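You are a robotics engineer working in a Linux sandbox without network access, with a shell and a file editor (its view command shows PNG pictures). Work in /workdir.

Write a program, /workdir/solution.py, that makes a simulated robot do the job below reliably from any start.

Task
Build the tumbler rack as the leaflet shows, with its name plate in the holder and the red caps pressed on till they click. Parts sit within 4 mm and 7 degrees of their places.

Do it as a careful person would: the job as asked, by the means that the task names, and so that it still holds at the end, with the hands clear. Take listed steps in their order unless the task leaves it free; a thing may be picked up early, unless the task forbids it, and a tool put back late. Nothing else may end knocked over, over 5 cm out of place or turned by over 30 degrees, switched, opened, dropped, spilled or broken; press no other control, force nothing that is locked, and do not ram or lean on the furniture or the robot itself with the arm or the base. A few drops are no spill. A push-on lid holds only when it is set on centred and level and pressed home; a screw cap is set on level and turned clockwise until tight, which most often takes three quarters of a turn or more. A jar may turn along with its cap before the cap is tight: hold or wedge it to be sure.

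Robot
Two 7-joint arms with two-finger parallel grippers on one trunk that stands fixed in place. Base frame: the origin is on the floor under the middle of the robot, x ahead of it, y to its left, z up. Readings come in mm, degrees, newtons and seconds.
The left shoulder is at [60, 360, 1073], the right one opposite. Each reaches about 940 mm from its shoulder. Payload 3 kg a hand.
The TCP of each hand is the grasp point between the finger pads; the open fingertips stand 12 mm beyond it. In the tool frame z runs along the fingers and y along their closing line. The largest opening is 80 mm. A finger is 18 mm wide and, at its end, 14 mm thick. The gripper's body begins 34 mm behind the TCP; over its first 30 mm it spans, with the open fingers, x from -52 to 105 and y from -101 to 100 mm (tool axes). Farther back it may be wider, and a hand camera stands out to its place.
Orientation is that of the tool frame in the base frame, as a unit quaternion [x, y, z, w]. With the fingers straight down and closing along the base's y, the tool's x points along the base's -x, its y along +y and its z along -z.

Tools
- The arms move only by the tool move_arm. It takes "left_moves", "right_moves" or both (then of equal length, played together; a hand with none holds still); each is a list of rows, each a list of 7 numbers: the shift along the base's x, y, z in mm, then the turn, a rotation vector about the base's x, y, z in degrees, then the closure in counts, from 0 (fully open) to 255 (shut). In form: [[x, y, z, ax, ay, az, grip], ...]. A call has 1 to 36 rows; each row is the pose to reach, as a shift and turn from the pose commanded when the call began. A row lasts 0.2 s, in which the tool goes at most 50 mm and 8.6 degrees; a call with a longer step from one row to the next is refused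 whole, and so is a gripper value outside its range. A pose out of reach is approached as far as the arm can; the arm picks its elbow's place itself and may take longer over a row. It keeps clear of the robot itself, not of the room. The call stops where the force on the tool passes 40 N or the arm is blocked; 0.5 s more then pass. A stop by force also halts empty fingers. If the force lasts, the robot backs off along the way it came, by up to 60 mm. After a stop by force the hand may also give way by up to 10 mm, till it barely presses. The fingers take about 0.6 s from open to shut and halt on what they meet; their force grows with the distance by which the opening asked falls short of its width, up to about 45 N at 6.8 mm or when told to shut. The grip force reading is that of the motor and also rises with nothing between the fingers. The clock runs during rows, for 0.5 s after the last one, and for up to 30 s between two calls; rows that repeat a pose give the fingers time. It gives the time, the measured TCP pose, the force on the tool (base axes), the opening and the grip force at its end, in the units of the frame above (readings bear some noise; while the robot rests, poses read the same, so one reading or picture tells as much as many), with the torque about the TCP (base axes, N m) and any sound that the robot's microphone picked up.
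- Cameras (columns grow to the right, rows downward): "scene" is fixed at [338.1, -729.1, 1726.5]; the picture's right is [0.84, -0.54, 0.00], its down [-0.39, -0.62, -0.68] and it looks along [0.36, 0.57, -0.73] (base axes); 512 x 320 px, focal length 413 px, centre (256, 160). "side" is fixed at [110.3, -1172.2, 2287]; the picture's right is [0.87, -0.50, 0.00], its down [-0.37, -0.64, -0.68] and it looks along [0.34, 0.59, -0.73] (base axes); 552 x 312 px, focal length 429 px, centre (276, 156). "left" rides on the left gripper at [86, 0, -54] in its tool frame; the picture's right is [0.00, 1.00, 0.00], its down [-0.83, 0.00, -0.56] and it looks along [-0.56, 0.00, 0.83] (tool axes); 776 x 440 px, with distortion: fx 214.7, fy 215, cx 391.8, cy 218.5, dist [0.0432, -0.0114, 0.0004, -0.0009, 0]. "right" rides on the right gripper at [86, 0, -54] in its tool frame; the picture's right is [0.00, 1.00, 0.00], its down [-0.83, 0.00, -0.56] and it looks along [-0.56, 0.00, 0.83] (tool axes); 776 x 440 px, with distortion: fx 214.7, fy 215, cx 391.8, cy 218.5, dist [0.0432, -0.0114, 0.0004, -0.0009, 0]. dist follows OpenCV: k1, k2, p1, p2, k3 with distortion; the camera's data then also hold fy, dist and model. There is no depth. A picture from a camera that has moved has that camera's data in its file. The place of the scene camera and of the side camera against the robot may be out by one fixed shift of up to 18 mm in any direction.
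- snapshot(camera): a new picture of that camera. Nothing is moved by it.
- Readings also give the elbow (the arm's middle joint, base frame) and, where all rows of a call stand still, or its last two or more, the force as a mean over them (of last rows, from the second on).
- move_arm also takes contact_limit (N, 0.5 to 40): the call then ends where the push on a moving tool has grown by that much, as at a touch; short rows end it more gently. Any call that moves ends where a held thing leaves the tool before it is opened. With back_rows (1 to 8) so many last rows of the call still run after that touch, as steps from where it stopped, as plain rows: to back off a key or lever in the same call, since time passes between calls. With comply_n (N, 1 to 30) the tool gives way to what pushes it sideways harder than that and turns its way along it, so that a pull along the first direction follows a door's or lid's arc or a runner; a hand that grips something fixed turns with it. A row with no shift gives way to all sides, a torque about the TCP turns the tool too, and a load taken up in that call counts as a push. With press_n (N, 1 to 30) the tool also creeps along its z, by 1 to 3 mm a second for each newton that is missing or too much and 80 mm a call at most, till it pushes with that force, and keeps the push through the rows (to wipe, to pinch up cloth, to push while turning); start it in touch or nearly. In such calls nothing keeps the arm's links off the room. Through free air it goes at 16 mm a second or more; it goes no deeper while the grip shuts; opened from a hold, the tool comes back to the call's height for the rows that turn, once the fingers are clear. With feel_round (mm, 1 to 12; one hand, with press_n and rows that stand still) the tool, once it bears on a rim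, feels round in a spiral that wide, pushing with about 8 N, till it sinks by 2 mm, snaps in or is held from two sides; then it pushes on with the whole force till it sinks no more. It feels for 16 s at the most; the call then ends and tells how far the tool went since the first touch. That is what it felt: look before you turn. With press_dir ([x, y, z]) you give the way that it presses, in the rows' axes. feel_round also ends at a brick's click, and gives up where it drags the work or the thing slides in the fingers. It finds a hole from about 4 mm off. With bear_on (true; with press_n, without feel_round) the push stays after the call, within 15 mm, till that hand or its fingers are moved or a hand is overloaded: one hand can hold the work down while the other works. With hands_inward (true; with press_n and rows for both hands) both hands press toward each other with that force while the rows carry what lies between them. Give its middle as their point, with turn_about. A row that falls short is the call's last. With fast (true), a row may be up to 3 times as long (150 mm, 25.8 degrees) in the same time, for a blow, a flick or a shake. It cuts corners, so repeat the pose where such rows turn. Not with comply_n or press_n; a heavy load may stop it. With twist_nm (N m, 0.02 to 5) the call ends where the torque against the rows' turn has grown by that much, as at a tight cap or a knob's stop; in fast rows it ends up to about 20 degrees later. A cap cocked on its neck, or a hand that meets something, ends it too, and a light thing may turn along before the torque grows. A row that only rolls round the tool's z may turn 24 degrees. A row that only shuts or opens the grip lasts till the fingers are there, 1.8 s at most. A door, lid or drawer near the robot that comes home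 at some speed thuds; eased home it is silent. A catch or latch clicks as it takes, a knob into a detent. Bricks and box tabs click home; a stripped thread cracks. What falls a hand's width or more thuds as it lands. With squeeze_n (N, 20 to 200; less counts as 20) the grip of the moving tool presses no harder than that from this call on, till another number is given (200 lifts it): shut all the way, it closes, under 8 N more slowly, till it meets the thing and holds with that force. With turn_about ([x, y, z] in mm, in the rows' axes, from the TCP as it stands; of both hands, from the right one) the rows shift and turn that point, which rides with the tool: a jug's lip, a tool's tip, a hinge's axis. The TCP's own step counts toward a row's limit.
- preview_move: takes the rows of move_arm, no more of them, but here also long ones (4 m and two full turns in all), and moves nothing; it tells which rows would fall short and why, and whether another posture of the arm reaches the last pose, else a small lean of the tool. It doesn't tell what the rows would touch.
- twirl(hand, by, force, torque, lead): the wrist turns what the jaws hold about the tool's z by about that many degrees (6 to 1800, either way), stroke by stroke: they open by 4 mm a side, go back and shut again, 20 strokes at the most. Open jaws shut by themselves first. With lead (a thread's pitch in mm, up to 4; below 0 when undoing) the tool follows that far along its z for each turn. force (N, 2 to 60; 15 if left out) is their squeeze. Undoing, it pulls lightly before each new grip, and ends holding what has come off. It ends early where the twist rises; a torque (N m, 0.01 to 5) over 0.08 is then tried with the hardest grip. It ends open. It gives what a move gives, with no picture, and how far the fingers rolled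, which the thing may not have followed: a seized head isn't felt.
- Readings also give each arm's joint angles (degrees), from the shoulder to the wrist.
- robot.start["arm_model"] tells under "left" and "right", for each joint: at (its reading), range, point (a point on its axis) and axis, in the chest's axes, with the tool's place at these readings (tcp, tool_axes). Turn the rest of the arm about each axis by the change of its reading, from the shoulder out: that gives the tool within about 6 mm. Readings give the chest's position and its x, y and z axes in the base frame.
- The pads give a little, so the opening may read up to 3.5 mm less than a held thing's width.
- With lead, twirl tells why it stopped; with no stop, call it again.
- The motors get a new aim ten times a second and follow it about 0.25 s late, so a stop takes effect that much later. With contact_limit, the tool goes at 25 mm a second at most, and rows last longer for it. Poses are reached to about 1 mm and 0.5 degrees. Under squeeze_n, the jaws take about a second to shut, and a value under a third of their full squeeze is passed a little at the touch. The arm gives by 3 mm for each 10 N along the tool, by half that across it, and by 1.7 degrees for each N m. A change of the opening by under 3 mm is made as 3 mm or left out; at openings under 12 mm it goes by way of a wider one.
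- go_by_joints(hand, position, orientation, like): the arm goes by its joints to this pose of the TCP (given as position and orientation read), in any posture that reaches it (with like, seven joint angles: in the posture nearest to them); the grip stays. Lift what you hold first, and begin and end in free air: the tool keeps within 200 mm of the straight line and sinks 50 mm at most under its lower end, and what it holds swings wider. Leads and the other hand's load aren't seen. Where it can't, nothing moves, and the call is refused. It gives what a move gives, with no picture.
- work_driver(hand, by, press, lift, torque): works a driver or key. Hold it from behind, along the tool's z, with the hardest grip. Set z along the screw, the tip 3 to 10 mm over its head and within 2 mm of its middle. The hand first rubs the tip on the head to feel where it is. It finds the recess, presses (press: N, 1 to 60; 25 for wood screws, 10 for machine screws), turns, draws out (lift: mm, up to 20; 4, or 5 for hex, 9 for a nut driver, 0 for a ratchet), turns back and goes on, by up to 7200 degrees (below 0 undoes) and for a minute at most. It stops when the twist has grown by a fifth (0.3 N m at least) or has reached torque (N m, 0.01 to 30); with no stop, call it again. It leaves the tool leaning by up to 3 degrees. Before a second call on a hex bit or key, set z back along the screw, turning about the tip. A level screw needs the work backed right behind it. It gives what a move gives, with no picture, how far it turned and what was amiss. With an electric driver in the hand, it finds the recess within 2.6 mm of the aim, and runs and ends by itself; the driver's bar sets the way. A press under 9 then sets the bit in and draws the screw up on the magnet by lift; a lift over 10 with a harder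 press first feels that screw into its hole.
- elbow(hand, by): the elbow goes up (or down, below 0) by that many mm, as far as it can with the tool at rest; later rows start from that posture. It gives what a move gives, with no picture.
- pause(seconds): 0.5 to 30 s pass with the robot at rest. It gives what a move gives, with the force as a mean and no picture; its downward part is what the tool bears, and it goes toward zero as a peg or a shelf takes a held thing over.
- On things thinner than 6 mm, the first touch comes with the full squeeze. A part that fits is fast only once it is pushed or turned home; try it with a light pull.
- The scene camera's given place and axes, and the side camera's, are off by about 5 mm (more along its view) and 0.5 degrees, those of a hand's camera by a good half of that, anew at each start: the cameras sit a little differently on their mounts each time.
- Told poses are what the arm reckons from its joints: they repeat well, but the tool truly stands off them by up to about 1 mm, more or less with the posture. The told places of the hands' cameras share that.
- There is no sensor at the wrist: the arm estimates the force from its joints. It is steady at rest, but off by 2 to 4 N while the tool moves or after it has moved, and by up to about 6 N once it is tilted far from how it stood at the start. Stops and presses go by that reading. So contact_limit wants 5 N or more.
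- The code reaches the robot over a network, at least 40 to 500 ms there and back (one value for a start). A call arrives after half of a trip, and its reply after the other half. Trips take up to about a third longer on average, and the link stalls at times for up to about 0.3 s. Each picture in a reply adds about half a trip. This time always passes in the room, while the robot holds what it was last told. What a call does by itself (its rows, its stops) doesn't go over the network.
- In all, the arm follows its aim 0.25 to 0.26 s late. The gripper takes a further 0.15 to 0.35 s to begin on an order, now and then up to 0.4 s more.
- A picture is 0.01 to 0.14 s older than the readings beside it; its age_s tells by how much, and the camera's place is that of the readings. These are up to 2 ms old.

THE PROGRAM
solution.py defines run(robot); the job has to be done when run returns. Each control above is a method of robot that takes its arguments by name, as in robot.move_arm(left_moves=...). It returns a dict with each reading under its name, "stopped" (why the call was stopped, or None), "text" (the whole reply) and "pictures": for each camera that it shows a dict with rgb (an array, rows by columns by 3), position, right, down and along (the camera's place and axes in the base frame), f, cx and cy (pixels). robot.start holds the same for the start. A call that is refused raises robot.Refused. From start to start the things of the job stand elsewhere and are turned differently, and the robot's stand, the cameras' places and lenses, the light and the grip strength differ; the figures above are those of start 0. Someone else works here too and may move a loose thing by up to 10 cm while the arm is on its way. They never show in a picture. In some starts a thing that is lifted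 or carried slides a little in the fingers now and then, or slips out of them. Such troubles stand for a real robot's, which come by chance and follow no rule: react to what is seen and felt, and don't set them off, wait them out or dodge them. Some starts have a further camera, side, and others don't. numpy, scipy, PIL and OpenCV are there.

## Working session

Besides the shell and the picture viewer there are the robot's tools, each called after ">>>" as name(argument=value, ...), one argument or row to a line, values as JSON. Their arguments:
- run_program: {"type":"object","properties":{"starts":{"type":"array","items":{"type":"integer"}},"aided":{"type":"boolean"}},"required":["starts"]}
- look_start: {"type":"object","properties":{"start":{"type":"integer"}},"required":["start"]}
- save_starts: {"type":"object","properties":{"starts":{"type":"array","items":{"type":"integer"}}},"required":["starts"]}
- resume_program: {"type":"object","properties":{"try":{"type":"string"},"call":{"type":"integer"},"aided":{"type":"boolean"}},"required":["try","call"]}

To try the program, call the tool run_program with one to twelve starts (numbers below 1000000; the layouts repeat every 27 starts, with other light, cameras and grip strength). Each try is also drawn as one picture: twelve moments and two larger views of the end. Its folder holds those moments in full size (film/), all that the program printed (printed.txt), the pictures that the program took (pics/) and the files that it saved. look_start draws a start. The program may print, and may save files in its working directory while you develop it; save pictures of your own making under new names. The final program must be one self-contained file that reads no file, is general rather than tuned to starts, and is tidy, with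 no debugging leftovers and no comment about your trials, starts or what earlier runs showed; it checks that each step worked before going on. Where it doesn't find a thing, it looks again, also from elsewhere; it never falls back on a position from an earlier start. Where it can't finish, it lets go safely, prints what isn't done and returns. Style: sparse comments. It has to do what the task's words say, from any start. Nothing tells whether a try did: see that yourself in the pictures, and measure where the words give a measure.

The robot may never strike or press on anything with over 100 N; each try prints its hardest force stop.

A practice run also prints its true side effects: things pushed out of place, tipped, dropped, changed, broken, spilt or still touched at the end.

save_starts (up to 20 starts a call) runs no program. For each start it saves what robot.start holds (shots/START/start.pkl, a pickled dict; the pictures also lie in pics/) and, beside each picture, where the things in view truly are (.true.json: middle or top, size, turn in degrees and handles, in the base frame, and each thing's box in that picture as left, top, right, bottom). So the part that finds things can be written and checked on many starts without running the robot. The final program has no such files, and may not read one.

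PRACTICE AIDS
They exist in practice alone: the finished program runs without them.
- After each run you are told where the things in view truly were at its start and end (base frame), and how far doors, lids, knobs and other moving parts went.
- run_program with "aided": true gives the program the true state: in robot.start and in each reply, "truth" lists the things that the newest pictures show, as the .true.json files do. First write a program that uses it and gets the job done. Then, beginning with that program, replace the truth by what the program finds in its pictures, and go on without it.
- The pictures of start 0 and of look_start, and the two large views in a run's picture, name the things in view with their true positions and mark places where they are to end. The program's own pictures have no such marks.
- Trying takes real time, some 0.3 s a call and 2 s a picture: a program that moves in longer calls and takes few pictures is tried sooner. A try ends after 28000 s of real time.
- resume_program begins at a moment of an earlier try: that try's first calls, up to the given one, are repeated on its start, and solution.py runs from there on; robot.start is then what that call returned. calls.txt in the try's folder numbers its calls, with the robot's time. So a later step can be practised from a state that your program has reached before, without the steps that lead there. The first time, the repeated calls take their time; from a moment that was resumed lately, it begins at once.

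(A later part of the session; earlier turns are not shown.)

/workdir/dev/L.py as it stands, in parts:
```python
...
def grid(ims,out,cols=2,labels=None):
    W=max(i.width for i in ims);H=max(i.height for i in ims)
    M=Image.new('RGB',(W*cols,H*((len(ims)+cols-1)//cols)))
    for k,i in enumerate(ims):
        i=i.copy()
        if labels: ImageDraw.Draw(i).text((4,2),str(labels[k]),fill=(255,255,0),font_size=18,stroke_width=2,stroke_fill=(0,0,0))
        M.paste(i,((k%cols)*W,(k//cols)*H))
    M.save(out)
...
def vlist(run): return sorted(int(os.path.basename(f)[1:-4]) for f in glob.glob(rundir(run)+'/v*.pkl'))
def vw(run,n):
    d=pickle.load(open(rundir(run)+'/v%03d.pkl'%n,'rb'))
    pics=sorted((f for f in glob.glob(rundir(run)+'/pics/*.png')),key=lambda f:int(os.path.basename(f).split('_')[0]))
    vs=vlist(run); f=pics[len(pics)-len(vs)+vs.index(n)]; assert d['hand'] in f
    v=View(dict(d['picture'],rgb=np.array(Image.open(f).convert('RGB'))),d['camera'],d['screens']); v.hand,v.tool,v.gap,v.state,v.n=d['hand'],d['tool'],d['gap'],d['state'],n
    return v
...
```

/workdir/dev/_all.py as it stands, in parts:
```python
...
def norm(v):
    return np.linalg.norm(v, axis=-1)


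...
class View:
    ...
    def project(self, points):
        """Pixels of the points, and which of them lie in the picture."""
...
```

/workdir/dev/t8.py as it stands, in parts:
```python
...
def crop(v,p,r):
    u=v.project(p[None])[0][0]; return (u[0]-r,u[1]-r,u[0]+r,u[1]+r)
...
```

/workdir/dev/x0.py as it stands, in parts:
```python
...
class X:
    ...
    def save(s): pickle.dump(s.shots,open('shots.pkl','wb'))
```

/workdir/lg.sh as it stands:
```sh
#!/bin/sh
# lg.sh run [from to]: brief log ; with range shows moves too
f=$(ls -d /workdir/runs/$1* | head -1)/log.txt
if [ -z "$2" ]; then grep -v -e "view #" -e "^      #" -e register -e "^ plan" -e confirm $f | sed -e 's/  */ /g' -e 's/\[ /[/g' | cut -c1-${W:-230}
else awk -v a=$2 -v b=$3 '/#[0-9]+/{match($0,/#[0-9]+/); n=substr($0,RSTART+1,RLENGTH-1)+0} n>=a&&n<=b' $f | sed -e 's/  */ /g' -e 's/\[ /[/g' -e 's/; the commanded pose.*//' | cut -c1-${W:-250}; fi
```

```bash
cd /workdir; W=200 ./lg.sh 022_start48 | grep -v -e "^MARK" -e found | tail -n +5
```

```text
floor off [-51.2 -4.7 0. 0. 0. 3.5]
floor off [0.2 -0.6 0. 0. 0. -0.4]
PLAN name plate right 5.34 from [684.4 -284.9 748. ] yaw 89.8 tilt 0.1 to [813.8 1.5 746. ] yaw 90.4 tilt 0.0 seat grasp [0. 0. 42.] (60, 76) [-0. -20. 0. -0.] [0. -20. 0. 0.] 228.74 20.74
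 held 0.74 [72.3 75.8] 154 [0.2 0.1 -0.3 -0.2 -0.3 -0.4] [0.7 0.3 0.3 0.2 0.9 0.5] [-0.1 -0. -0. 0.1 0.1 0. ]
 lowered [0.9 0.7 0.3 0.5 0.1 0.2]
 inspect name plate 0.93 80 0.50 [0.9 0.6 -0.7 -0.2 0.8 -0.3]
PLAN corner post right 3.54 from [772.6 -275.1 747.9] yaw 149.2 tilt 0.1 to [788.9 119.3 746. ] yaw 90.3 tilt 0.0 seat grasp [0. 0. 82.] (28, 50) [34. -21. 0. 59.] [0. -40. 0. 0.] 148.31 19.56
 held 0.78 [77.7] 74 [1. 0. 0.3 0.5 -0.8 -0.4] [0.9 0.3 0.3 0.2 1.5 0.7] [0. 0.1 -0. ]
 lowered [0.2 0.7 0.1 0. -0.1 0.1]
 inspect corner post 0.75 120 1.00 [0.9 -0.1 -0.3 -0.1 0.1 0.2]
PLAN corner post right 1.84 from [864.4 -254.2 749.4] yaw 179.9 tilt 0.2 to [791.1 -115.2 746. ] yaw -178.9 tilt 0.0 seat grasp [0. 0. 82.] (28, 50) [-0. -20. 0. -0.] [0. -20. 0. 1.] 55.76 93.83
 held 0.74 [74.3] 82 [-0.1 0.4 -0.6 0.1 0.2 0.1] [0.8 0.3 0.3 0.2 0.8 0.7] [-0. 0.1 0. ]
 lowered [-0.5 0.2 0.6 -0.4 0. 0. ]
 inspect corner post 0.74 120 1.00 [0.1 0.1 -0. -0.1 -0.1 -0. ]
PLAN corner post right 2.65 from [852.8 -429.6 739.7] yaw 18.4 tilt 0.0 to [552. 117.8 746. ] yaw 0.6 tilt 0.0 seat grasp [0. 0. 82.] (28, 50) [-0. 0. 0. 108.] [0. 0. -0. 91.] 9.89 120.29
 held 0.84 [83.9] 110 [0.6 0.3 0. 0.4 -0.1 -0. ] [0.5 0.3 0.4 0.2 0.3 0.6] [-0.1 -0. -0. ]
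 lowered [0.4 0.4 -0.1 -0.1 0.3 0.1]
 inspect corner post 0.79 122 1.00 [0.5 0. 0.4 0.2 0. -0.1]
PLAN corner post right 3.53 from [937.1 -327.3 739.4] yaw -14.5 tilt 0.2 to [552.9 -118.5 746. ] yaw 90.6 tilt 0.0 seat grasp [0. 0. 82.] (28, 50) [-10. -39. 0. -15.] [40. 0. -0. 91.] 23.51 290.34
 held 0.78 [78.5] 72 [0.1 0.4 -0.2 -0.1 0.2 0.2] [1. 0.3 0.3 0.2 1.8 0.7] [-0.1 -0. 0. ]
 lowered [0.4 0.1 0.6 -0.2 -0.4 -0.1]
 inspect corner post 0.78 126 1.00 [-0.2 -0.3 0.7 0.1 0.1 0.1]
PLAN rack wall left 7.10 from [787.5 395.7 748.7] yaw -7.1 tilt 0.1 to [788.4 1.2 764. ] yaw -89.5 tilt 0.0 seat grasp [-18. 0. 70.] (np.float64(6.0), 16) [-1. -10. 0. -7.] [-10. -0. 0. -90.] 126.69 1
 unwound right [-6.5, -6.2, -1.8, 135.4, 0.1, 51.0, -8.4]
 held 0.85 [83. 92.] 243 [0.3 0.5 0.3 -0.6 -0.2 0.1] [0.3 0.3 0.2 0.5 0.1 0.1] [0.1 -0.1 0.1 -0.1 0. -0. ]
 lowered [0.4 0. 0.8 -0.1 -0.3 0. ]
 inspect rack wall 0.90 128 1.00 [-0.1 -0.1 0.3 0. -0.3 -0. ]
PLAN rack wall left 4.06 from [783.7 364.9 748.6] yaw -7.2 tilt 0.1 to [672.6 -117. 764. ] yaw 0.5 tilt 0.0 seat grasp [0. 0. 69.] (np.float64(6.0), 16) [0. 0. -0. -7.] [0. -0. 0. 1.] 81.39 30.15
 held 0.79 [77.2 89.1] 244 [0.3 0.2 0.3 -0.2 -0.2 0. ] [0.3 0.3 0.3 0.5 0.1 0.1] [0. 0.1 0. -0. -0. -0. ]
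 lowered [0.1 0. 0. -0.3 0.1 -0.2]
 inspect rack wall 0.93 125 1.00 [-0.6 -0. 1.4 0.1 1.6 -0.2]
 inspect rack wall 0.85 292 0.97 [0.6 0.2 1. 0.1 -0.1 0.1]
PLAN rack wall left 3.83 from [791.4 426.3 748.5] yaw -7.2 tilt 0.1 to [670.3 118.6 764. ] yaw 0.4 tilt 0.0 seat grasp [0. 0. 69.] (np.float64(6.0), 16) [-0. 0. 0. -7.] [0. -0. 0. 0.] 70.66 150.00
 held 0.80 [78.9 85.2] 242 [0.3 0.3 0.1 -0.4 0. 0. ] [0.3 0.3 0.3 0.5 0.1 0.1] [0. 0.1 -0. -0. -0.1 0. ]
 lowered [0.8 -0.5 0. -0.4 0. 0.2]
 inspect rack wall 0.85 129 1.00 [-0. -0.5 4.6 -0.2 0.3 0.1]
 inspect rack wall 0.74 286 0.97 [0.8 -0.3 0.3 -0.1 0.2 -0. ]
PLAN rack wall left 1.26 from [795.4 458.4 748.6] yaw -7.1 tilt 0.9 to [552.1 -0.6 764. ] yaw -89.3 tilt 0.0 seat grasp [0. 0. 69.] (np.float64(6.0), 16) [1. 0. -0. -7.] [-0. -0. 0. -89.] 63.88 196.24
 held 0.77 [76.2 81.3] 249 [0.4 -0. -0.2 -0.1 -0.2 0. ] [0.3 0.3 0.3 0.4 0.1 0.1] [-0. -0.1 0.1 0. 0.1 -0.1]
 lowered [-0. -1.1 0. -0.1 0.3 -0. ]
 inspect rack wall 0.95 124 1.00 [-0.2 -0.5 1.2 0.6 -0.1 0.2]
PLAN lower divider left 4.12 from [779.9 333.9 748. ] yaw -7.2 tilt 0.2 to [710.8 0.6 764. ] yaw -89.6 tilt 0.0 seat grasp [0. 0. 68.] (np.float64(5.0), 16) [-0. 0. 0. -7.] [-0. -0. 0. -90.] 84.43 62.
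 held 0.83 [81.5 87.4] 296 [-0.3 0.7 0. -1. 0.1 -0. ] [0.3 0.3 0.3 0.2 0.1 0.1] [0. -0.1 -0. -0. 0.1 0. ]
 lowered [0.9 0.1 -0.6 0.1 -0.3 0.1]
 inspect lower divider 0.84 141 0.86 [-1. 1.5 1.4 0.4 0.9 -0. ]
 inspect lower divider 0.80 195 0.74 [-0.1 0.4 3.5 -0.3 0.8 -0.4]
SETBACK the lower divider is not in its place 
PLAN lower divider left 1.09 from [709. 2.2 767.5] yaw -89.3 tilt 0.9 to [709.6 1.9 764. ] yaw -88.9 tilt 0.0 seat grasp [0. 0. 68.] (np.float64(5.0), 16) [-0. 1. 0. -89.] [-0. -0. 0. -89.] 62.69 64.6
 held 0.85 [82.2 94.4] 302 [-5. 0.7 3.5 -1. 0.4 -0. ] [0.3 0.3 0.3 0.2 0.1 0.1] [-0. -0. -0. 0. 0. 0.]
 lowered [0.7 0.3 -0.4 0.1 0.1 -0. ]
 inspect lower divider 0.84 147 0.85 [-0.2 1.2 9. -1.8 0.5 0. ]
 inspect lower divider 0.80 200 0.70 [1. 0. 3.8 0. 0.6 -0.4]
SETBACK the lower divider is not in its place 
PLAN lower divider left 1.09 from [709.8 2.3 767.8] yaw -89.3 tilt 0.6 to [709.3 2.3 764. ] yaw -88.9 tilt 0.0 seat grasp [0. 0. 68.] (np.float64(5.0), 16) [0. 1. -0. -89.] [-0. -0. 0. -89.] 62.32 65.
 held 0.84 [82.5 88.4] 299 [-2.3 0.7 3. -0.9 -0.6 -0.1] [0.3 0.3 0.3 0.2 0.1 0.1] [0. -0. 0. -0. 0. 0.]
 lowered [0.1 -0.2 -0.9 0.1 0.3 0. ]
 inspect lower divider 0.85 143 0.83 [-0.5 0.4 0.3 -0. 0.6 0.1]
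PLAN lower divider left 3.98 from [776.1 303.6 748. ] yaw -7.2 tilt 0.2 to [632.5 0.6 764. ] yaw -89.3 tilt 0.0 seat grasp [0. 0. 68.] (np.float64(5.0), 16) [0. 0. -0. -7.] [-0. -0. 0. -89.] 86.49 130
 held 0.79 [75.7 90.9] 288 [-0.5 0.7 0.2 -1. 0. -0. ] [0.3 0.3 0.3 0.2 0.1 0.1] [-0. -0.1 -0. 0. 0.1 0. ]
 lowered [0.3 0.5 -0.3 -0. 0.1 0.2]
 inspect lower divider 0.85 141 0.95 [-0.4 1.6 1.4 0.4 0.6 0.1]
PLAN upper divider left 3.76 from [772.3 272.5 747.9] yaw -7.3 tilt 0.1 to [671.2 -38.3 764. ] yaw 0.8 tilt 0.0 seat grasp [0. 0. 68.] (np.float64(5.0), 16) [0. 0. -0. -7.] [0. -0. 0. 1.] 87.12 76.89
 held 0.84 [82.2 90.7] 273 [0.5 0.7 0.2 -1. -0.2 -0.1] [0.4 0.3 0.3 0.2 0.1 0.1] [-0. 0. -0.1 -0. 0. 0.1]
 lowered [-0.6 -0.7 -0.2 -0.1 0.1 0. ]
 inspect upper divider 0.81 108 1.00 [0.6 -0.2 0.7 0.3 0.9 -0.1]
PLAN upper divider left 1.02 from [768.3 241.5 747.8] yaw -7.3 tilt 0.2 to [670.4 40.6 764. ] yaw 0.7 tilt 0.0 seat grasp [0. 0. 68.] (np.float64(5.0), 16) [-0. 0. 0. -7.] [0. -0. 0. 1.] 86.73 117.40
 held 0.87 [86.5 87. ] 272 [3.3 0.7 -0.2 -1. -0.5 -0. ] [0.4 0.3 0.3 0.2 0.1 0.1] [-0.1 0. -0.1 -0. 0. 0.1]
 lowered [0.7 -0.4 -0.4 -0.3 0. 0.3]
 inspect upper divider 0.85 107 1.00 [0. -0.6 4.2 -1. 2.5 -0. ]
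 inspect upper divider 0.83 184 1.00 [0.1 -0.8 -1.2 -0.9 0. 0. ]
PLAN post cap right 4.34 from [761.3 -355.2 748. ] yaw 1.8 tilt 0.0 to [785.8 120.4 844. ] yaw 0.7 tilt 0.0 seat grasp [0. 0. 16.6] (34, 52) [20. -19. 0. 47.] [20. -20. 0. 46.] 146.20 18.43
 held 0.82 [81.9] 28 [-0.6 0.2 -0.3 -0.1 -0.6 0.1] [1.3 0.4 0.6 0.6 1.9 0.8] [-0. 0. 0.]
 lowered [0.7 0.2 8.1 0.2 -0.3 -0.3]
 held 0.77 [62.5 89.1] 52 [-0.3 -0. -0. -0.1 -0.5 0. ] [0.9 0.4 0.4 0.6 1.4 0.8] [0. 0. 0.1 -0.1 0. -0.1]
 lowered [0.7 0.6 1.2 0.2 -0.8 -0.2]
 pressed [3.2 1.9 -0.1 0.6 -1.5 -0.3] True
PLAN post cap right 2.63 from [761.1 -420.3 746.5] yaw 1.2 tilt 19.8 to [789.7 -115.8 844. ] yaw 45.7 tilt 0.0 seat grasp [0. 0. 13.8] (34, 52) [20. 0. -0. -74.] [-0. -0. 0. -29.] 82.41 37.75
 held 0.87 [87.] 29 [0. 0.3 -0.5 -0. 0.5 -0. ] [1.6 0.3 1.7 0.7 1.9 0.8] [0. 0.1 0. ]
 lowered [0.6 -0. 1.8 0. -0.7 0. ]
 pressed [2.1 0.3 -2. -0.1 -0.9 0. ] True
PLAN post cap right 2.24 from [809.1 -200. 748.3] yaw 16.4 tilt 0.0 to [552.3 117.2 844. ] yaw 15.5 tilt 0.0 seat grasp [0. 0. 13.8] (34, 52) [0. -0. 0. 151.] [0. 0. -0. 151.] 33.48 121.68
 preview 7 right hand would fall short: row 5, 6, 7 (row 5: joint 7 at its end (1 is at the shoulder); short by 6.0 mm and 78.0 degrees; another posture of the arm reaches the last pose)
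PLAN post cap right 2.43 from [809.1 -200. 748.3] yaw 16.4 tilt 0.0 to [552.3 117.2 844. ] yaw 45.5 tilt 0.0 seat grasp [0. 0. 13.8] (34, 52) [0. -0. 0. -29.] [0. -0. 0. 1.] 33.48 121.68
 held 0.86 [86.] 26 [-0.4 0.4 -0.2 0. -2.3 0. ] [1.7 0.3 1.7 0.7 1.8 0.8] [0. 0.1 0. ]
 lowered [0.6 0.4 1.5 -0.1 -0.3 -0.1]
 pressed [2.8 2.2 -2.7 0.1 -0.9 -0.1] True
PLAN post cap right 0.00 from [925.6 -413.1 747.2] yaw -18.9 tilt 20.0 to [891.8 -404.1 747.2] yaw -18.9 tilt 20.0 SHOVE grasp [-4.1 4.7 32.9] (0, 0) [-19. -33. 0. 105.] [-19. -33. 0. 105.] 10.80 43.7
PLAN post cap right 6.69 from [892.6 -403.8 748.3] yaw -0.4 tilt 0.0 to [555.1 -117.9 844. ] yaw 0.6 tilt 0.0 seat grasp [0. 0. 16.7] (34, 52) [-26. -15. 0. 120.] [-26. -15. 0. 121.] 7.53 253.60
 held 0.89 [89.] 26 [3.3 0.4 -3.5 -0. -1.5 0. ] [0.5 0.3 1.1 0.7 1.3 0.8] [-0. -0.1 -0. ]
 lowered [0.2 0.3 11.5 -0.1 0.1 0. ]
 held 0.84 [80.9 86.9] 53 [-3.1 -0. 3.5 -0. 10.3 -0. ] [0.4 0.4 0.5 0.7 1.2 0.8] [-0. 0. 0. -0. -0. -0.]
 held 0.71 [56.4 82.4] 51 [-0.5 -0.1 0.1 -0. -1.1 -0. ] [0.4 0.3 0.5 0.7 1.3 0.8] [0. -0. -0. -0.1 -0. 0. ]
 lowered [-0.4 0.5 0.9 -0.1 -0.1 -0.2]
 pressed [1.4 2.2 -1.6 0.5 -0.3 -0. ] True
```

View /workdir/runs/022_start48/film.png

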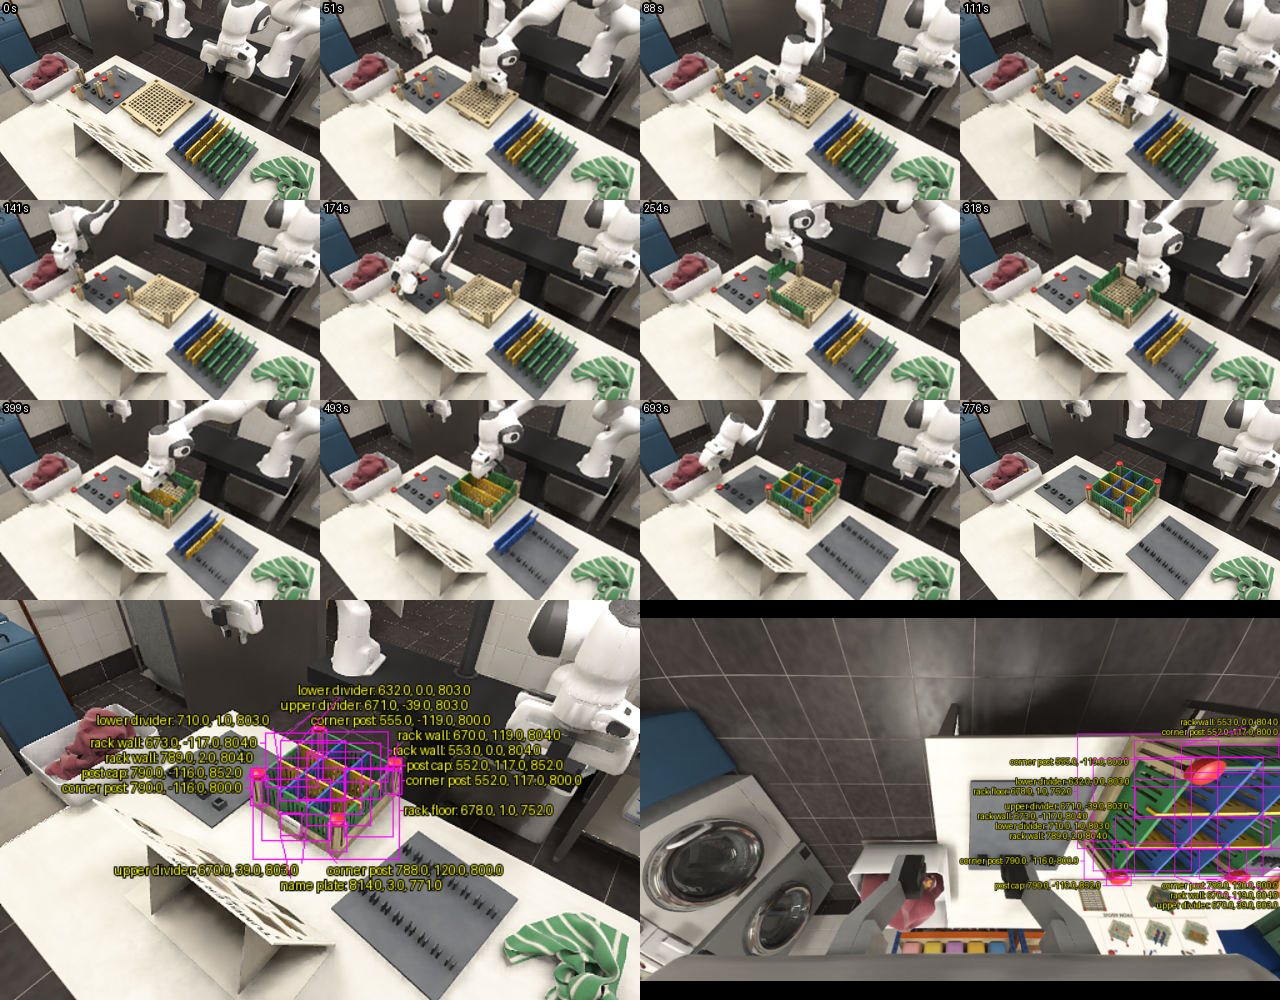

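```bash
cd /workdir; W=190 ./lg.sh 022_start32 | grep -v -e "^ inspect" -e "^ lowered .[-0-9. ]* -\?0\.[0-9]* [-0-9.]* *[-0-9.]* *[-0-9.]* *\]"| tail -n +22 | sed 's/np.float64//' | head -120 | grep -v "^MARK [0-9]* 0"
```

```text
MARK 12 58 s real
floor off [-82.2 25.4 0. 0. 0. 0.1]
floor off [-10.8 1.4 0. 0. 0. -2. ]
floor off [-5.3 -0. 0. 0. 0. -2.3]
MARK 26 116 s real
PLAN name plate right 0.82 from [685. -335. 748.] yaw 89.9 tilt 0.0 to [563.4 -5.6 746. ] yaw 92.3 tilt 0.0 seat grasp [0. 0. 42.] (5, 21) [0. 0. -0. 90.] [0. 0. -0. 92.] 176.47 185.93
 held 0.83 [79.9 88.9] 166 [-0.3 0. -0.1 -0.1 -0.2 -0.1] [0.4 0.3 0.3 0.2 0.5 0.3] [-0. -0. 0.1 0. -0. -0.1]
MARK 47 179 s real
PLAN corner post right 6.65 from [773. -426.5 747.9] yaw -92.1 tilt 0.1 to [818.5 122.5 746. ] yaw -87.8 tilt 0.0 seat grasp [-0. -3.8 83.2] (28, 44) [-2. -50. 0. -2.] [2. -50. 0. 2.] 191.91
 held 0.84 [84.3] 74 [-0.2 -0.2 0.2 0.1 0. -0.3] [0.5 0.3 0.4 0.2 1. 0.7] [0. -0. -0.]
MARK 65 246 s real
PLAN corner post right 1.88 from [826.1 -220.5 747.7] yaw -94.6 tilt 0.0 to [827.1 -113.5 746. ] yaw -87.8 tilt 0.0 seat grasp [0. 0. 82.] (28, 50) [-2. -20. 0. -5.] [1. -20. 0. 2.] 87.00 59
 held 0.80 [80.1] 80 [-0.2 0.1 0. -0.2 1. 0.1] [0.7 0.3 0.3 0.2 0.6 0.7] [0. -0. 0.]
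MARK 82 287 s real
PLAN corner post right 1.43 from [816.1 -479.5 739.8] yaw -148.7 tilt 0.1 to [583.2 113.4 746. ] yaw -177.7 tilt 0.0 seat grasp [0. 0. 82.] (28, 50) [-0. -0. 0. 121.] [0. 0. -0. 92.] 40.95 1
SETBACK an arm was stopped 
 held 0.76 [76.1] 118 [4.8 -0.9 19.9 1. 18.2 -0.3] [0.7 0.3 0.5 0.3 0.4 0.6] [0. 0. -0.]
 held 0.80 [80.3] 119 [-0. 0. -0.1 0.1 -0.4 -0. ] [0.7 0.3 0.3 0.2 0.4 0.5] [0. -0. -0.]
MARK 104 340 s real
PLAN corner post right 7.13 from [955.3 -463.7 739.5] yaw -93.8 tilt 0.1 to [592. -122.5 746. ] yaw 2.2 tilt 0.0 seat grasp [-0. -3.2 83.8] (28, 44) [-3. -40. 0. -4.] [40. 2. -0. 92.] 6.35 2
 held 0.82 [82.3] 74 [-0.3 0.2 0.2 -0.4 0.4 0.2] [0.6 0.3 0.3 0.2 0.9 0.7] [0. 0. -0.]
MARK 121 438 s real
PLAN rack wall left 10.81 from [780.4 339.7 749. ] yaw 1.1 tilt 0.1 to [823.3 4.5 764. ] yaw -87.8 tilt 0.0 seat grasp [-60. 0. 71.] ((6.0), 16) [0. -20. 0. 1.] [-20. -1. 0. -88.] 
 held 0.82 [81. 86.1] 266 [-0.3 0.2 0.3 -0.1 -0. -0.1] [0.3 0.3 0.2 0.2 0.1 0.2] [-0.1 0.1 -0.1 0.1 -0.1 0.1]
MARK 142 505 s real
PLAN rack wall left 4.87 from [781. 308.9 748.9] yaw 1.1 tilt 0.1 to [710.1 -118.5 764. ] yaw 2.2 tilt 0.0 seat grasp [0. 0. 70.] ((6.0), 16) [0. -10. 0. 1.] [0. -10. 0. 2.] 115.13
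 held 0.75 [73.4 81.7] 249 [-0.1 -0. -0.2 0.2 0.1 -0.1] [0.4 0.3 0.3 0.6 0.1 0.1] [-0. -0. 0. -0. 0. -0.]
MARK 163 572 s real
PLAN rack wall left 3.64 from [779.9 370.9 749. ] yaw 1.1 tilt 0.1 to [701.5 117.8 764. ] yaw 2.1 tilt 0.0 seat grasp [0. 0. 69.] ((6.0), 16) [0. 0. -0. 1.] [0. -0. 0. 2.] 85.32 12
SETBACK the rack wall slipped out 
MARK 174 594 s real
 not rack wall [782.3 332.6 748. ] yaw 1.2 tilt 2.6 0.22 673 0.08 0
 found rack wall [780.6 371.4 749.2] yaw 1.1 tilt 0.0 0.83 689 0.96 0
PLAN rack wall left 4.10 from [779.3 402. 748.9] yaw 1.1 tilt 0.2 to [701.6 118.3 764. ] yaw 2.2 tilt 0.0 seat grasp [0. 0. 69.] ((6.0), 16) [0. 0. -0. 1.] [0. -0. 0. 2.] 84.70 120
 held 0.81 [82.1 76.2] 243 [0.4 0.2 0.2 -0.1 0. -0. ] [0.3 0.3 0.3 0.5 0.1 0.1] [0.1 0. 0.1 -0.1 0. -0.1]
MARK 200 661 s real
PLAN rack wall left 1.25 from [780.6 371.4 749.2] yaw 1.1 tilt 0.0 to [588.4 -4.3 764. ] yaw -87.8 tilt 0.0 seat grasp [0. 0. 69.] ((6.0), 16) [-0. -0. 0. 1.] [-0. -0. 0. -88.] 84.
 held 0.79 [77.6 83.7] 226 [0.6 -0. -0.1 0.2 -0.2 -0.1] [0.3 0.3 0.3 0.6 0.1 0.1] [-0. -0.1 0.1 0. 0.1 -0.1]
MARK 221 719 s real
PLAN lower divider left 4.57 from [782.4 246.9 748.4] yaw 1.1 tilt 0.0 to [745. 0.8 764. ] yaw -87.8 tilt 0.0 seat grasp [0. 0. 68.] ((5.0), 16) [0. 0. -0. 1.] [-0. -0. 0. -88.] 74
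 held 0.84 [82.9 91.4] 261 [-0.1 0. 0.4 0.1 -0.2 -0.1] [0.3 0.3 0.3 0.5 0.1 0.1] [-0. 0.1 -0.1 0. -0.1 0.1]
MARK 242 777 s real
PLAN lower divider left 1.38 from [781.8 277.9 748.3] yaw 1.0 tilt 0.1 to [666.4 -2.3 764. ] yaw -87.8 tilt 0.0 seat grasp [0. 0. 68.] ((5.0), 16) [0. 0. -0. 1.] [-0. -0. 0. -88.] 
 held 0.77 [75. 86.1] 275 [-0.6 0.2 -0. -0. -0.1 -0.1] [0.3 0.3 0.3 0.5 0.1 0.1] [0. -0. 0. -0. 0. -0.]
MARK 266 836 s real
PLAN upper divider left 4.05 from [782.9 216. 748.4] yaw 1.1 tilt 0.1 to [707.5 -39.4 764. ] yaw 2.3 tilt 0.0 seat grasp [0. 0. 68.] ((5.0), 16) [0. 0. -0. 1.] [0. -0. 0. 2.] 68.17
 held 0.86 [85.3 89.1] 262 [-3.4 0.2 0.5 -0. 0.5 -0.1] [0.4 0.3 0.3 0.5 0.1 0.1] [0.1 0. -0. -0. 0. 0.1]
MARK 290 900 s real
PLAN upper divider left 1.19 from [783.3 185. 748.2] yaw 1.1 tilt 0.1 to [704.3 39.7 764. ] yaw 2.2 tilt 0.0 seat grasp [0. 0. 68.] ((5.0), 16) [0. -0. 0. 1.] [0. -0. 0. 2.] 61.23 
 held 0.84 [83.9 87.1] 265 [-3.6 0.5 0.7 -0.5 0.6 -0.1] [0.4 0.3 0.3 0.5 0.1 0.1] [0.1 0.1 -0. 0. -0. 0.1]
MARK 311 963 s real
PLAN post cap right 7.57 from [774. -369.4 748. ] yaw -3.3 tilt 0.1 to [820. 122.7 844. ] yaw 62.1 tilt 0.0 seat grasp [0. 0. 16.6] (34, 52) [-34. -30. 0. 132.] [13. -43. 0. 197.] 145.82 13.
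 held 0.94 [93.5] 21 [-1.2 -0.1 0.6 -0.9 -1.7 0.9] [0.4 0.3 0.8 0.8 1.8 0.8] [0. 0. 0.]
 pressed [1.8 1.4 -1.6 0.3 -1.1 -0.2] True
MARK 329 1030 s real
PLAN post cap right 2.94 from [824.1 -281.4 748.2] yaw 18.4 tilt 0.0 to [827.6 -113.1 844. ] yaw 17.1 tilt 0.0 seat grasp [0. 0. 15.2] (34, 52) [1. -10. 0. 3.] [0. -10. 0. 2.] 62.62 33.81
 preview 8 right hand would fall short: row 6, 7, 8 (row 6: joint 2, 7 at its end (1 is at the shoulder); short by 27.0 mm and 121.0 degrees; another posture of the arm reaches the last pose
PLAN post cap right 3.29 from [824.1 -281.4 748.2] yaw 18.4 tilt 0.0 to [827.6 -113.1 844. ] yaw 32.1 tilt 0.0 seat grasp [0. 0. 15.2] (34, 52) [-2. -10. 0. -12.] [0. -10. 0. 2.] 61.22 33.81
 preview 9 right hand would fall short: row 7, 8, 9 (row 7: joint 7 at its end (1 is at the shoulder); short by 19.0 mm and 107.0 degrees; another posture of the arm reaches the last pose)
PLAN post cap right 3.34 from [761.1 -487.5 739.9] yaw -16.4 tilt 0.0 to [827.6 -113.1 844. ] yaw -72.9 tilt 0.0 seat grasp [0. 0. 15.2] (34, 52) [10. 2. -0. 104.] [7. -7. 0. 47.] 70.28 30.7
 held 0.74 [73.6] 29 [-0.4 -0.1 -0.6 0. -1.5 -0. ] [1.7 0.3 1.4 0.7 2.2 0.8] [0. -0. 0.]
 held 0.73 [74.8 72. ] 50 [-0.4 -0.1 0.6 0.3 1.3 2.3] [0.7 0.3 0.5 0.7 1.3 0.8] [0. -0. 0. -0. -0. -0.]
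 pressed [2.5 1. -0.6 0.2 -0.9 0. ] True
MARK 358 1107 s real
PLAN post cap right 2.80 from [824.1 -281.4 748.2] yaw 18.4 tilt 0.0 to [583.7 114.9 844. ] yaw 17.0 tilt 0.0 seat grasp [0. 0. 13.8] (34, 52) [-0. -0. 0. 168.] [0. 0. -0. 167.] 31.39 100.30
 held 0.94 [94.3] 26 [0.1 -0.1 -0.1 0.1 -1.4 0. ] [1.5 0.3 1.7 0.7 1.8 0.8] [0. 0. 0.]
 pressed [1.3 1.9 -0.6 0. -0.6 0.3] True
MARK 376 1171 s real
PLAN post cap right 0.00 from [940.1 -378.6 743.4] yaw 5.3 tilt 12.5 to [905.1 -378.6 743.4] yaw 5.3 tilt 12.5 SHOVE grasp [-5.3 0.2 28.8] (0, 0) [0. -38. 0. -0.] [0. -38. 0. -0.] 8.51 42.14
MARK 382 1190 s real
 not post cap [901.6 -379.1 745.8] yaw -2.5 tilt 13.7 0.86 117 0.88 0
 not post cap [902.1 -379.5 745.7] yaw -1.8 tilt 13.3 0.87 114 0.87 0
 not post cap [901.9 -379.7 745.5] yaw -3.6 tilt 14.0 0.84 190 0.87 0
 not post cap [902.6 -379.7 745.4] yaw 0.1 tilt 12.1 0.84 234 0.82 0
 not post cap [902.5 -379.6 745.3] yaw 9.2 tilt 12.2 0.84 236 0.83 0
SETBACK no way is found to bring the next post cap to its place 
MARK 412 1292 s real
 not post cap [902.5 -380. 744.7] yaw -2.8 tilt 14.1 0.87 180 0.91 0
SETBACK no way is found to bring the next post cap to its place 
MARK 442 1386 s real
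SETBACK no way is found to bring the next post cap to its place 
MARK 472 1472 s real
SETBACK no way is found to bring the next post cap to its place 
MARK 502 1558 s real
 not post cap [902.7 -379.8 744.7] yaw 18.0 tilt 13.5 0.87 66 0.91 0
SETBACK no way is found to bring the next post cap to its place 
MARK 532 1655 s real
 not post cap [902.5 -379. 745. ] yaw -5.4 tilt 13.8 0.88 110 0.91 0
 not post cap [901.6 -379.6 746.1] yaw 21.5 tilt 14.1 0.89 113 0.89 0
 not post cap [902. -379.4 745.6] yaw 16.6 tilt 14.1 0.87 182 0.90 0
 not post cap [901.5 -379.3 745.5] yaw -8.1 tilt 15.4 0.88 188 0.92 0
 not post cap [902. -379.3 745.3] yaw 27.3 tilt 14.1 0.86 240 0.89 0
SETBACK no way is found to bring the next post cap to its place 
MARK 562 1786 s real
 not post cap [902.5 -379.6 746. ] yaw -14.3 tilt 11.6 0.92 63 0.89 0
 not post cap [902.3 -379.8 745.2] yaw -4.9 tilt 14.6 0.85 180 0.91 0
 not post cap [902.7 -379.9 744.9] yaw 16.1 tilt 13.5 0.85 240 0.88 0
SETBACK no way is found to bring the next post cap to its place 
MARK 592 1921 s real
SETBACK no way is found to bring the next post cap to its place 
MARK 622 2047 s real
 not post cap [902.1 -379.8 744.6] yaw 17.1 tilt 15.5 0.87 120 0.93 0
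SETBACK no way is found to bring the next post cap to its place 
MARK 652 2176 s real
SETBACK no way is found to bring the next post cap to its place 
MARK 682 2301 s real
SETBACK no way is found to bring the next post cap to its place 
MARK 712 2416 s real
 not post cap [902.3 -379.5 745. ] yaw -4.8 tilt 14.1 0.87 179 0.91 0
 unwound right [-2.2, -6.5, -6.1, 135.8, -0.9, 50.3, -7.6]
SETBACK no way is found to bring the next post cap to its place 
MARK 743 2541 s real
SETBACK no way is found to bring the next post cap to its place 
MARK 773 2656 s real
 not post cap [902.3 -379.6 744.6] yaw 20.3 tilt 14.5 0.85 64 0.92 0
SETBACK no way is found to bring the next post cap to its place 
MARK 803 2742 s real
 not post cap [902.6 -379.9 745.1] yaw 0.1 tilt 13.4 0.84 190 0.90 0
 not post cap [902.6 -379.8 745. ] yaw 15.0 tilt 13.9 0.85 187 0.91 0
SETBACK no way is found to bring the next post cap to its place 
```

```bash
cd /workdir; ./lg.sh 022_start32 377 392; ./lg.sh 022_start32 84 98; cd dev; cat > t29.py <<'E'
from L import *
run=sys.argv[1]; pt=np.array([float(x) for x in sys.argv[2].split(',')]); R=float(sys.argv[3]); ims=[]; ns=[int(a) for a in sys.argv[4:]]
for n in ns:
    v=vw(run,n); (u,w),ok=v.project(pt); r=R*215/norm(v.eye-pt)*1.3
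    im=Image.fromarray(v.picture['rgb']).crop([int(u-r),int(w-r),int(u+r),int(w+r)]).resize((400,400),Image.BICUBIC).rotate(180); ims.append(im)
grid(ims,'/workdir/v/a.png',3,ns)
E
python3 - <<'E'
from L import *
print([n for n in vlist('022_start32') if 360<n<415])
E
```

```text
 #379 t577 r 29 [941.1 -378.5 782.6] [0. -38. -0.] err [-0.2 1.6 0.3 -0. -0.2 0.1] F [2.9 0.3 0.8] gap 0.00 q [-2 79 1 48 1 15 -2] 
 #380 t578 r 1 [941.1 -378.5 768.6] [0. -38. 0.] err [1.1 0.7 4.6 -0. -0.6 -0. ] F [4.2 -0.4 4.2] gap 0.00 q [-2 82 1 44 1 16 -2] {'contact_limit': 6} 
 #381 t580 r 6 [901.1 -378.5 773.2] [0. -38. -0.] err [0.3 -0.4 1.7 0.2 0.1 -0.2] F [5.9 0. 4.7] gap 0.00 q [-2 69 1 69 1 5 -3] {'press_n': 7, 'press_dir': [0, 0, -1]} 
 #382 t581 r 3 [901.4 -378.9 889.5] [0. -38. -0.] err [-2. 0.1 -5. -0.1 0.5 0.1] F [3.2 2.3 -0.8] gap 0.00 q [-2 54 1 78 1 10 -2] 
MARK 382 1190 s real
 #383 t584 r 10 [770. -440. 985.] [0. -0. 20.] err [-0.4 0. -0.1 0.3 0.1 0. ] F [2.6 0.5 1.5] gap 80.00 q [-10 34 5 82 -3 64 -25] 
 view #384 right
 #385 t586 r 6 [800. -280. 985.] [-0. -0. -10.] err [-0.2 0.5 0. -0.1 0.2 0. ] F [1.8 1.3 0.7] gap 80.00 q [5 41 2 71 -2 68 17] 
 view #386 right
 #387 t589 r 16 [750. -240. 985.] [0. 0. 95.] err [0.4 -0.2 -0.6 -0. 0.3 -0.1] F [0.7 1.1 0.9] gap 80.00 q [-6 33 20 86 -12 63 -78] 
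 view #388 right
 register right 0.75 561 [0.5 -0.1 -0.4 -0.2 0.1 0.1]
 #389 t594 r 11 [620. -380. 985.] [0. -0. 30.] err [-0.1 0.3 0.1 0.1 -0.2 0. ] F [2. 1.8 0.4] gap 80.00 q [-12 8 10 122 -2 50 -31] 
 view #390 right
 #391 t596 r 7 [620. -180. 985.] [0. -0. 20.] err [0.3 0.2 -0.2 -0. 0.2 0. ] F [1.5 1. 0.1] gap 80.00 q [2 13 16 116 -4 52 1] 
 view #392 right
 register right 0.75 561 [0. 0. -0.4 -0.2 0. -0. ]
 not post cap [901.6 -379.1 745.8] yaw -2.5 tilt 13.7 0.86 117 0.88 0
 not post cap [902.1 -379.5 745.7] yaw -1.8 tilt 13.3 0.87 114 0.87 0
 #85 t144 r 22 [815.9 -479.4 876.8] [-0. -0. 121.] err [0.1 0.1 0.1 -0.1 -0.1 0.1] F [0.6 0.8 -0.3] gap 49.70 q [-1 53 -12 66 11 61 -135] 
 view #86 right
 confirm corner post 0.87 128 1.00 [-0.5 0.5 -0.1 0.1 0.3 -0. ]
 #87 t145 r 1 [815.8 -479.1 868.8] [0. 0. 121.] err [-0.2 0.1 0.1 0.1 -0. 0. ] F [1.6 0.9 1.6] gap 49.70 q [-1 54 -12 66 12 61 -135] 
 #88 t147 r 2 [815.8 -479.1 821.8] [0. 0. 121.] err [0.2 0.1 0.4 0.1 -0. 0. ] F [0.9 0.1 0. ] gap 49.70 q [-2 59 -11 65 12 58 -135] {'contact_limit': 8} 
 #89 t149 r 1 [815.9 -479.1 821.9] [0. 0. 121.] err [0.1 0.2 0.2 0.1 -0. 0. ] F [1.1 0.2 0. ] gap 27.60 q [-2 58 -11 65 12 58 -135] 
 #90 t150 r 3 [815.9 -479. 850. ] [0. 0. 121.] err [0.3 1.1 -0.4 0.1 0.1 0.1] F [2.1 -0.1 -1.2] gap 27.60 q [0 56 -14 66 13 60 -136] 
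 plan corner post right 0.54 from [815.9 -477.7 767.3] yaw -148.6 tilt 0.3 to [583.2 113.4 746. ] yaw -177.7 tilt 0.0 seat grasp [-0. -0.1 82.3] (28, 80.0) [0. 0. -0. 121.] [0. 0. -0. 92.] 40.76 100.72
 #92 t157 r 28 [583.2 113.4 868.3] [0. 0. 92.] err [-0.6 -0.4 0.1 -0.2 0.1 0. ] F [0.2 -0.3 -1.4] gap 27.10 q [52 42 -13 89 11 51 -56] 
 #93 t158 r 1 [583.2 113.4 858.3] [0. 0. 92.] err [0.6 0.5 7.1 -0.3 0.1 0. ] F [1.9 1.4 1.4] gap 27.10 q [52 42 -12 88 11 51 -56] {'contact_limit': 9} stopped in row 1 (right hand): the force on the tool changed by as much as was asked
SETBACK an arm was stopped 
 #94 t159 r 2 [583.8 113.9 900.4] [-0. 0. 92.] err [-1. -0.2 -0.5 -0. 0. -0. ] F [2.3 1.1 -1.1] gap 27.10 q [52 39 -12 88 10 54 -56] 
 view #95 right
 held 0.76 [76.1] 118 [4.8 -0.9 19.9 1. 18.2 -0.3] [0.7 0.3 0.5 0.3 0.4 0.6] [0. 0. -0.]
 plan corner post right 0.35 from [585.4 91.6 800.5] yaw -177.3 tilt 18.6 to [583.2 113.4 746. ] yaw -177.7 tilt 0.0 seat grasp [0.1 10.6 101.3] (27, 80.0) [-0. 0. 0. 92.] [18. 2. -0. 92.] 100.07 142.19
 #97 t161 r 5 [583.6 102.7 887.3] [18. 2. 92.] err [0.2 -0.9 0.5 -0.2 -0. -0. ] F [2.4 1.4 -0.5] gap 27.10 q [41 34 -2 100 26 38 -72] 
 #98 t162 r 1 [583.6 102.7 877.3] [18. 2. 92.] err [-0.1 -0.5 -0. 0. 0.2 -0.1] F [0.9 0.5 -0.8] gap 27.10 q [41 36 -2 100 27 37 -73] {'contact_limit': 9} 
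[363, 371, 384, 386, 388, 390, 392, 394, 397, 399, 402, 404, 406, 408, 410, 412, 414]
```

```bash
cd /workdir/dev; python3 t29.py 022_start32 905,-379,752 50 363 384 386 388 394 11
```

```text
(no output)
```

View /workdir/v/a.png

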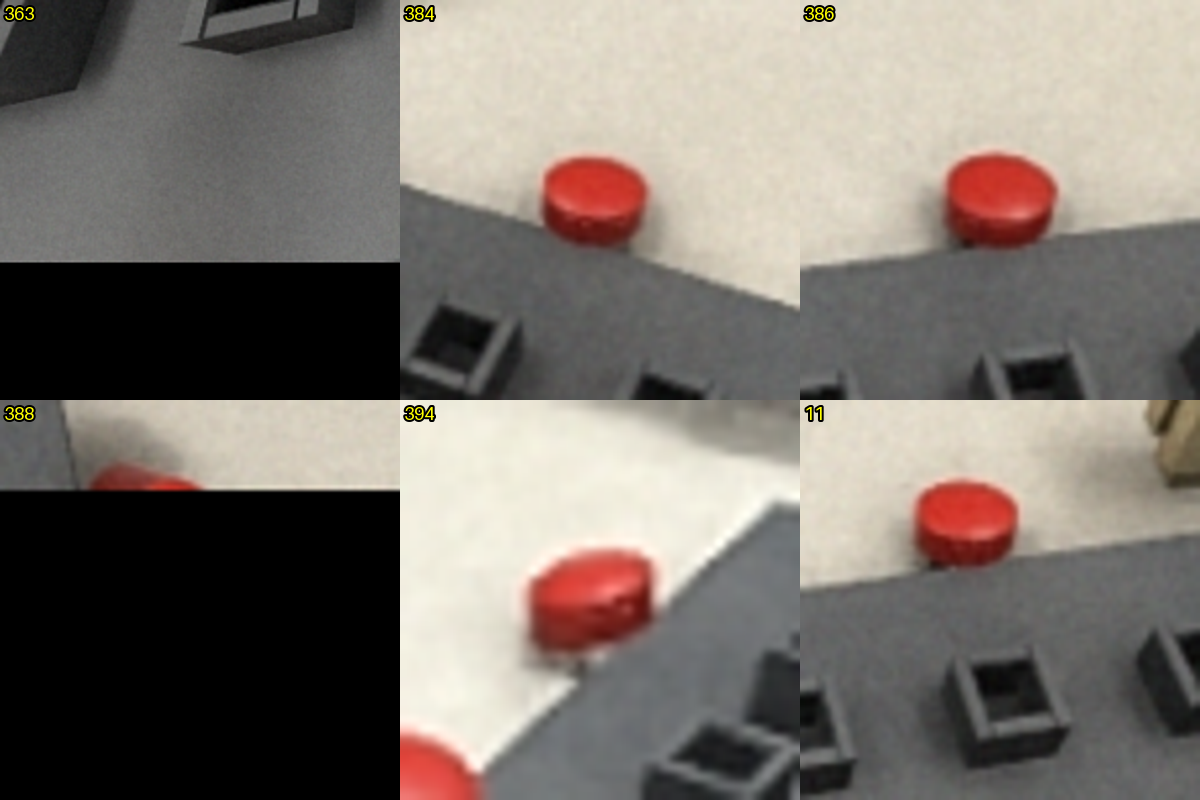

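```bash
cd /workdir; ./lg.sh 022_start48 412 446 | grep -v -e register | cut -c1-170; cat dev/t20.py
```

```text
 #414 t710 r 18 [892.5 -403.8 820. ] [-26. -15. 120.] err [0.5 0.3 0.4 -0.2 -0.2 -0.1] F [1.7 2.4 -2.4] gap 52.20 q [7 70 -11 51 -22 49 -102] 
 view #415 right
 confirm post cap 0.69 36 1.00 [-1.8 -0.2 -0.1 0.1 0. 0. ]
 #416 t712 r 3 [890.7 -404. 784.2] [-26. -15. 120.] err [-0.5 -0.7 -1. -0.2 -0.1 -0.1] F [0.7 0.3 -1.1] gap 52.20 q [6 74 -11 48 -22 47 -101] 
 #417 t714 r 2 [890.7 -404. 764.9] [-26. -15. 120.] err [0.4 1. 0.3 0.1 0.2 -0.2] F [1.1 0.7 -1.3] gap 52.20 q [6 78 -11 44 -22 48 -102] {'contact_limit': 8} 
 #418 t715 r 1 [890.8 -403.7 765. ] [-26. -15. 120.] err [0.3 0.8 0.1 0.1 0.1 -0.1] F [1.1 0.7 -1.3] gap 33.00 q [6 78 -11 44 -22 48 -102] 
 #419 t717 r 3 [890.9 -403.5 793. ] [-26. -15. 120.] err [-0.2 -0.1 0.1 0.2 0. -0.1] F [0.3 3.4 -3.6] gap 33.00 q [6 73 -11 49 -22 48 -102] 
 plan post cap right 0.30 from [891.1 -404.2 776.2] yaw -0.4 tilt 0.1 to [555.1 -117.9 844. ] yaw 0.6 tilt 0.0 seat grasp [-0.4 0.7 16.9] (33, 80.0) [-26. -15. 0. 119.] [
 #421 t723 r 25 [554.7 -117.2 891.9] [-26. -15. 120.] err [0.1 0.1 0.5 0.2 -0.1 0.1] F [0.8 0.5 -2.2] gap 33.00 q [49 18 -16 125 -36 45 -60] 
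 #422 t724 r 1 [554.7 -117.2 881.9] [-26. -15. 120.] err [-0.2 0.7 0.2 0.1 -0.1 0.2] F [-0.2 2.3 -2. ] gap 33.00 q [51 20 -18 125 -36 43 -60] {'contact_limit': 9} 
 view #423 right
 held 0.89 [89.] 26 [3.3 0.4 -3.5 -0. -1.5 0. ] [0.5 0.3 1.1 0.7 1.3 0.8] [-0. -0.1 -0. ]
 #424 t726 r 2 [552.5 -116.2 870.7] [-27. -16. 121.] err [0.4 -0.9 0.2 -0.1 0.1 0. ] F [2. 1.2 -1.7] gap 33.00 q [51 22 -19 125 -37 43 -58] 
 #425 t728 r 2 [552.5 -116.2 853.7] [-27. -16. 121.] err [0.2 0.3 14.5 -0.1 0.1 0. ] F [1.9 2.3 -2.7] gap 33.00 q [51 22 -19 124 -37 43 -57] {'contact_limit': 10} stopped
 lowered [0.2 0.3 11.5 -0.1 0.1 0. ]
 #426 t728 r 1 [552.7 -115.9 877.7] [-27. -16. 121.] err [-0.1 -0.1 -0.1 -0. 0. 0. ] F [0.7 2.7 -2.6] gap 33.00 q [51 21 -18 125 -37 44 -58] 
 plan post cap right 0.29 from [553.3 -117.9 865.4] yaw 0.7 tilt 0.2 to [553.1 -118.1 844. ] yaw 0.7 tilt 0.0 seat grasp [-0.7 1.9 12.2] (33, 80.0) [-27. -16. 0. 121.] [-
 #428 t730 r 1 [552.5 -116.2 887.2] [-27. -16. 121.] err [-0.2 -0.4 -0.1 -0.1 0.1 0. ] F [1.5 0.9 -2.7] gap 33.00 q [51 19 -18 125 -37 45 -58] 
 #429 t731 r 1 [552.5 -116.2 877.2] [-27. -16. 121.] err [-0.5 -0.3 0.6 0.2 -0.2 -0. ] F [1.5 1.9 -1.2] gap 33.00 q [51 20 -18 125 -38 44 -57] {'contact_limit': 9} 
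 #431 t737 l 24 [687.1 16. 922.6] [-21. 21. -135.] err [0.6 0.1 0.2 -0. 0.1 0. ] F [2.3 -0.4 0.2] gap 80.00 q [10 48 19 71 15 74 -117] 
 view #432 left
 view #433 right
 held 0.84 [80.9 86.9] 53 [-3.1 -0. 3.5 -0. 10.3 -0. ] [0.4 0.4 0.5 0.7 1.2 0.8] [-0. 0. 0. -0. -0. -0.]
 plan post cap right 0.29 from [553. -118.6 861.2] yaw 1.0 tilt 10.2 to [553.3 -118.4 844. ] yaw 0.6 tilt 0.0 seat grasp [0.6 -0.3 16.9] (33, 80.0) [-27. -16. 0. 120.] [-
 #434 t744 l 26 [540. 430. 1010.] [0. -0. 0.] err [-0.3 0.2 0.3 0.2 0.1 -0.1] F [2.9 -0.3 -1.5] gap 80.00 q [1 -6 -9 136 -2 51 -7] 
 #436 t746 r 6 [553.9 -118.7 891.9] [-18. -11. 120.] err [0.5 0.2 0.4 0.2 -0. -0.4] F [0.5 2. -2.7] gap 33.00 q [45 17 -15 126 -26 40 -69] 
 #437 t748 r 1 [553.9 -118.7 881.9] [-18. -11. 120.] err [-0.3 -0.6 -0.5 0.1 -0. 0.1] F [1.5 0.5 -2.2] gap 33.00 q [45 18 -15 127 -26 39 -69] {'contact_limit': 9} 
 #439 t754 l 24 [687.4 15.4 921.5] [-21. 21. -135.] err [0.2 0.2 0.5 0.1 0.2 0.1] F [-0.1 0.8 -0.6] gap 80.00 q [11 48 17 70 16 75 -117] 
 view #440 left
 view #441 right
 held 0.71 [56.4 82.4] 51 [-0.5 -0.1 0.1 -0. -1.1 -0. ] [0.4 0.3 0.5 0.7 1.3 0.8] [0. -0. -0. -0.1 -0. 0. ]
 #442 t756 r 2 [554.1 -119.1 875.3] [-19. -11. 120.] err [0.2 0.2 0.1 -0.1 -0.1 -0.2] F [1.2 3.1 -2.3] gap 33.00 q [46 19 -16 126 -28 39 -67] 
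 #443 t758 r 2 [554.1 -119.1 858.3] [-19. -11. 120.] err [-0.4 0.6 3.9 -0.1 -0.1 -0.2] F [0.8 1.7 -0.9] gap 33.00 q [45 21 -15 126 -28 37 -66] {'contact_limit': 10} stopp
 lowered [-0.4 0.5 0.9 -0.1 -0.1 -0.2]
 #444 t760 r 8 [553.7 -118.5 862.2] [-19. -11. 120.] err [1.8 1.5 -2.5 0.6 -0.2 0.1] F [-3.2 -2.5 29.7] gap 33.00 q [45 21 -15 126 -28 36 -66] {'press_n': 30.0, 'press_di
 pressed [1.4 2.2 -1.6 0.5 -0.3 -0. ] True
 #445 t763 r 1 [555.5 -117. 859.7] [-19. -11. 120.] err [0.1 -0.1 0.1 0.1 0.1 -0. ] F [1.1 1.6 -3.2] gap 46.00 q [45 21 -15 126 -28 36 -66] 
 #446 t764 r 2 [555.2 -117.4 944.6] [-18. -11. 120.] err [-1.9 -2.1 -14.1 -0.4 0.4 0.2] F [0.9 2.6 -2.7] gap 46.00 q [44 12 -14 126 -27 45 -70] 
from L import *
r=sys.argv[1]
ns=[int(a) for a in sys.argv[2:]] or vlist(r)[-12:]
print(ns)
grid([draw(vw(r,n),[],0.66 if len(ns)>4 else 1) for n in ns],'/workdir/v/a.png',3 if len(ns)>4 else 2,ns)
```

```bash
cd /workdir/dev; python3 t29.py 022_start48 553,-118,862 38 423 432 433 440 441; python3 t29.py 022_start48 891,-404,756 38 415; cp ../v/a.png ../v/b.png;  python3 t29.py 022_start48 553,-118,862 38 423 432 433 440 441; python3 -c "
from PIL import Image
a=Image.open('/workdir/v/a.png'); a.paste(Image.open('/workdir/v/b.png').crop((0,0,400,400)),(800,400)); a.save('/workdir/v/a.png')"
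```

```text
(no output)
```

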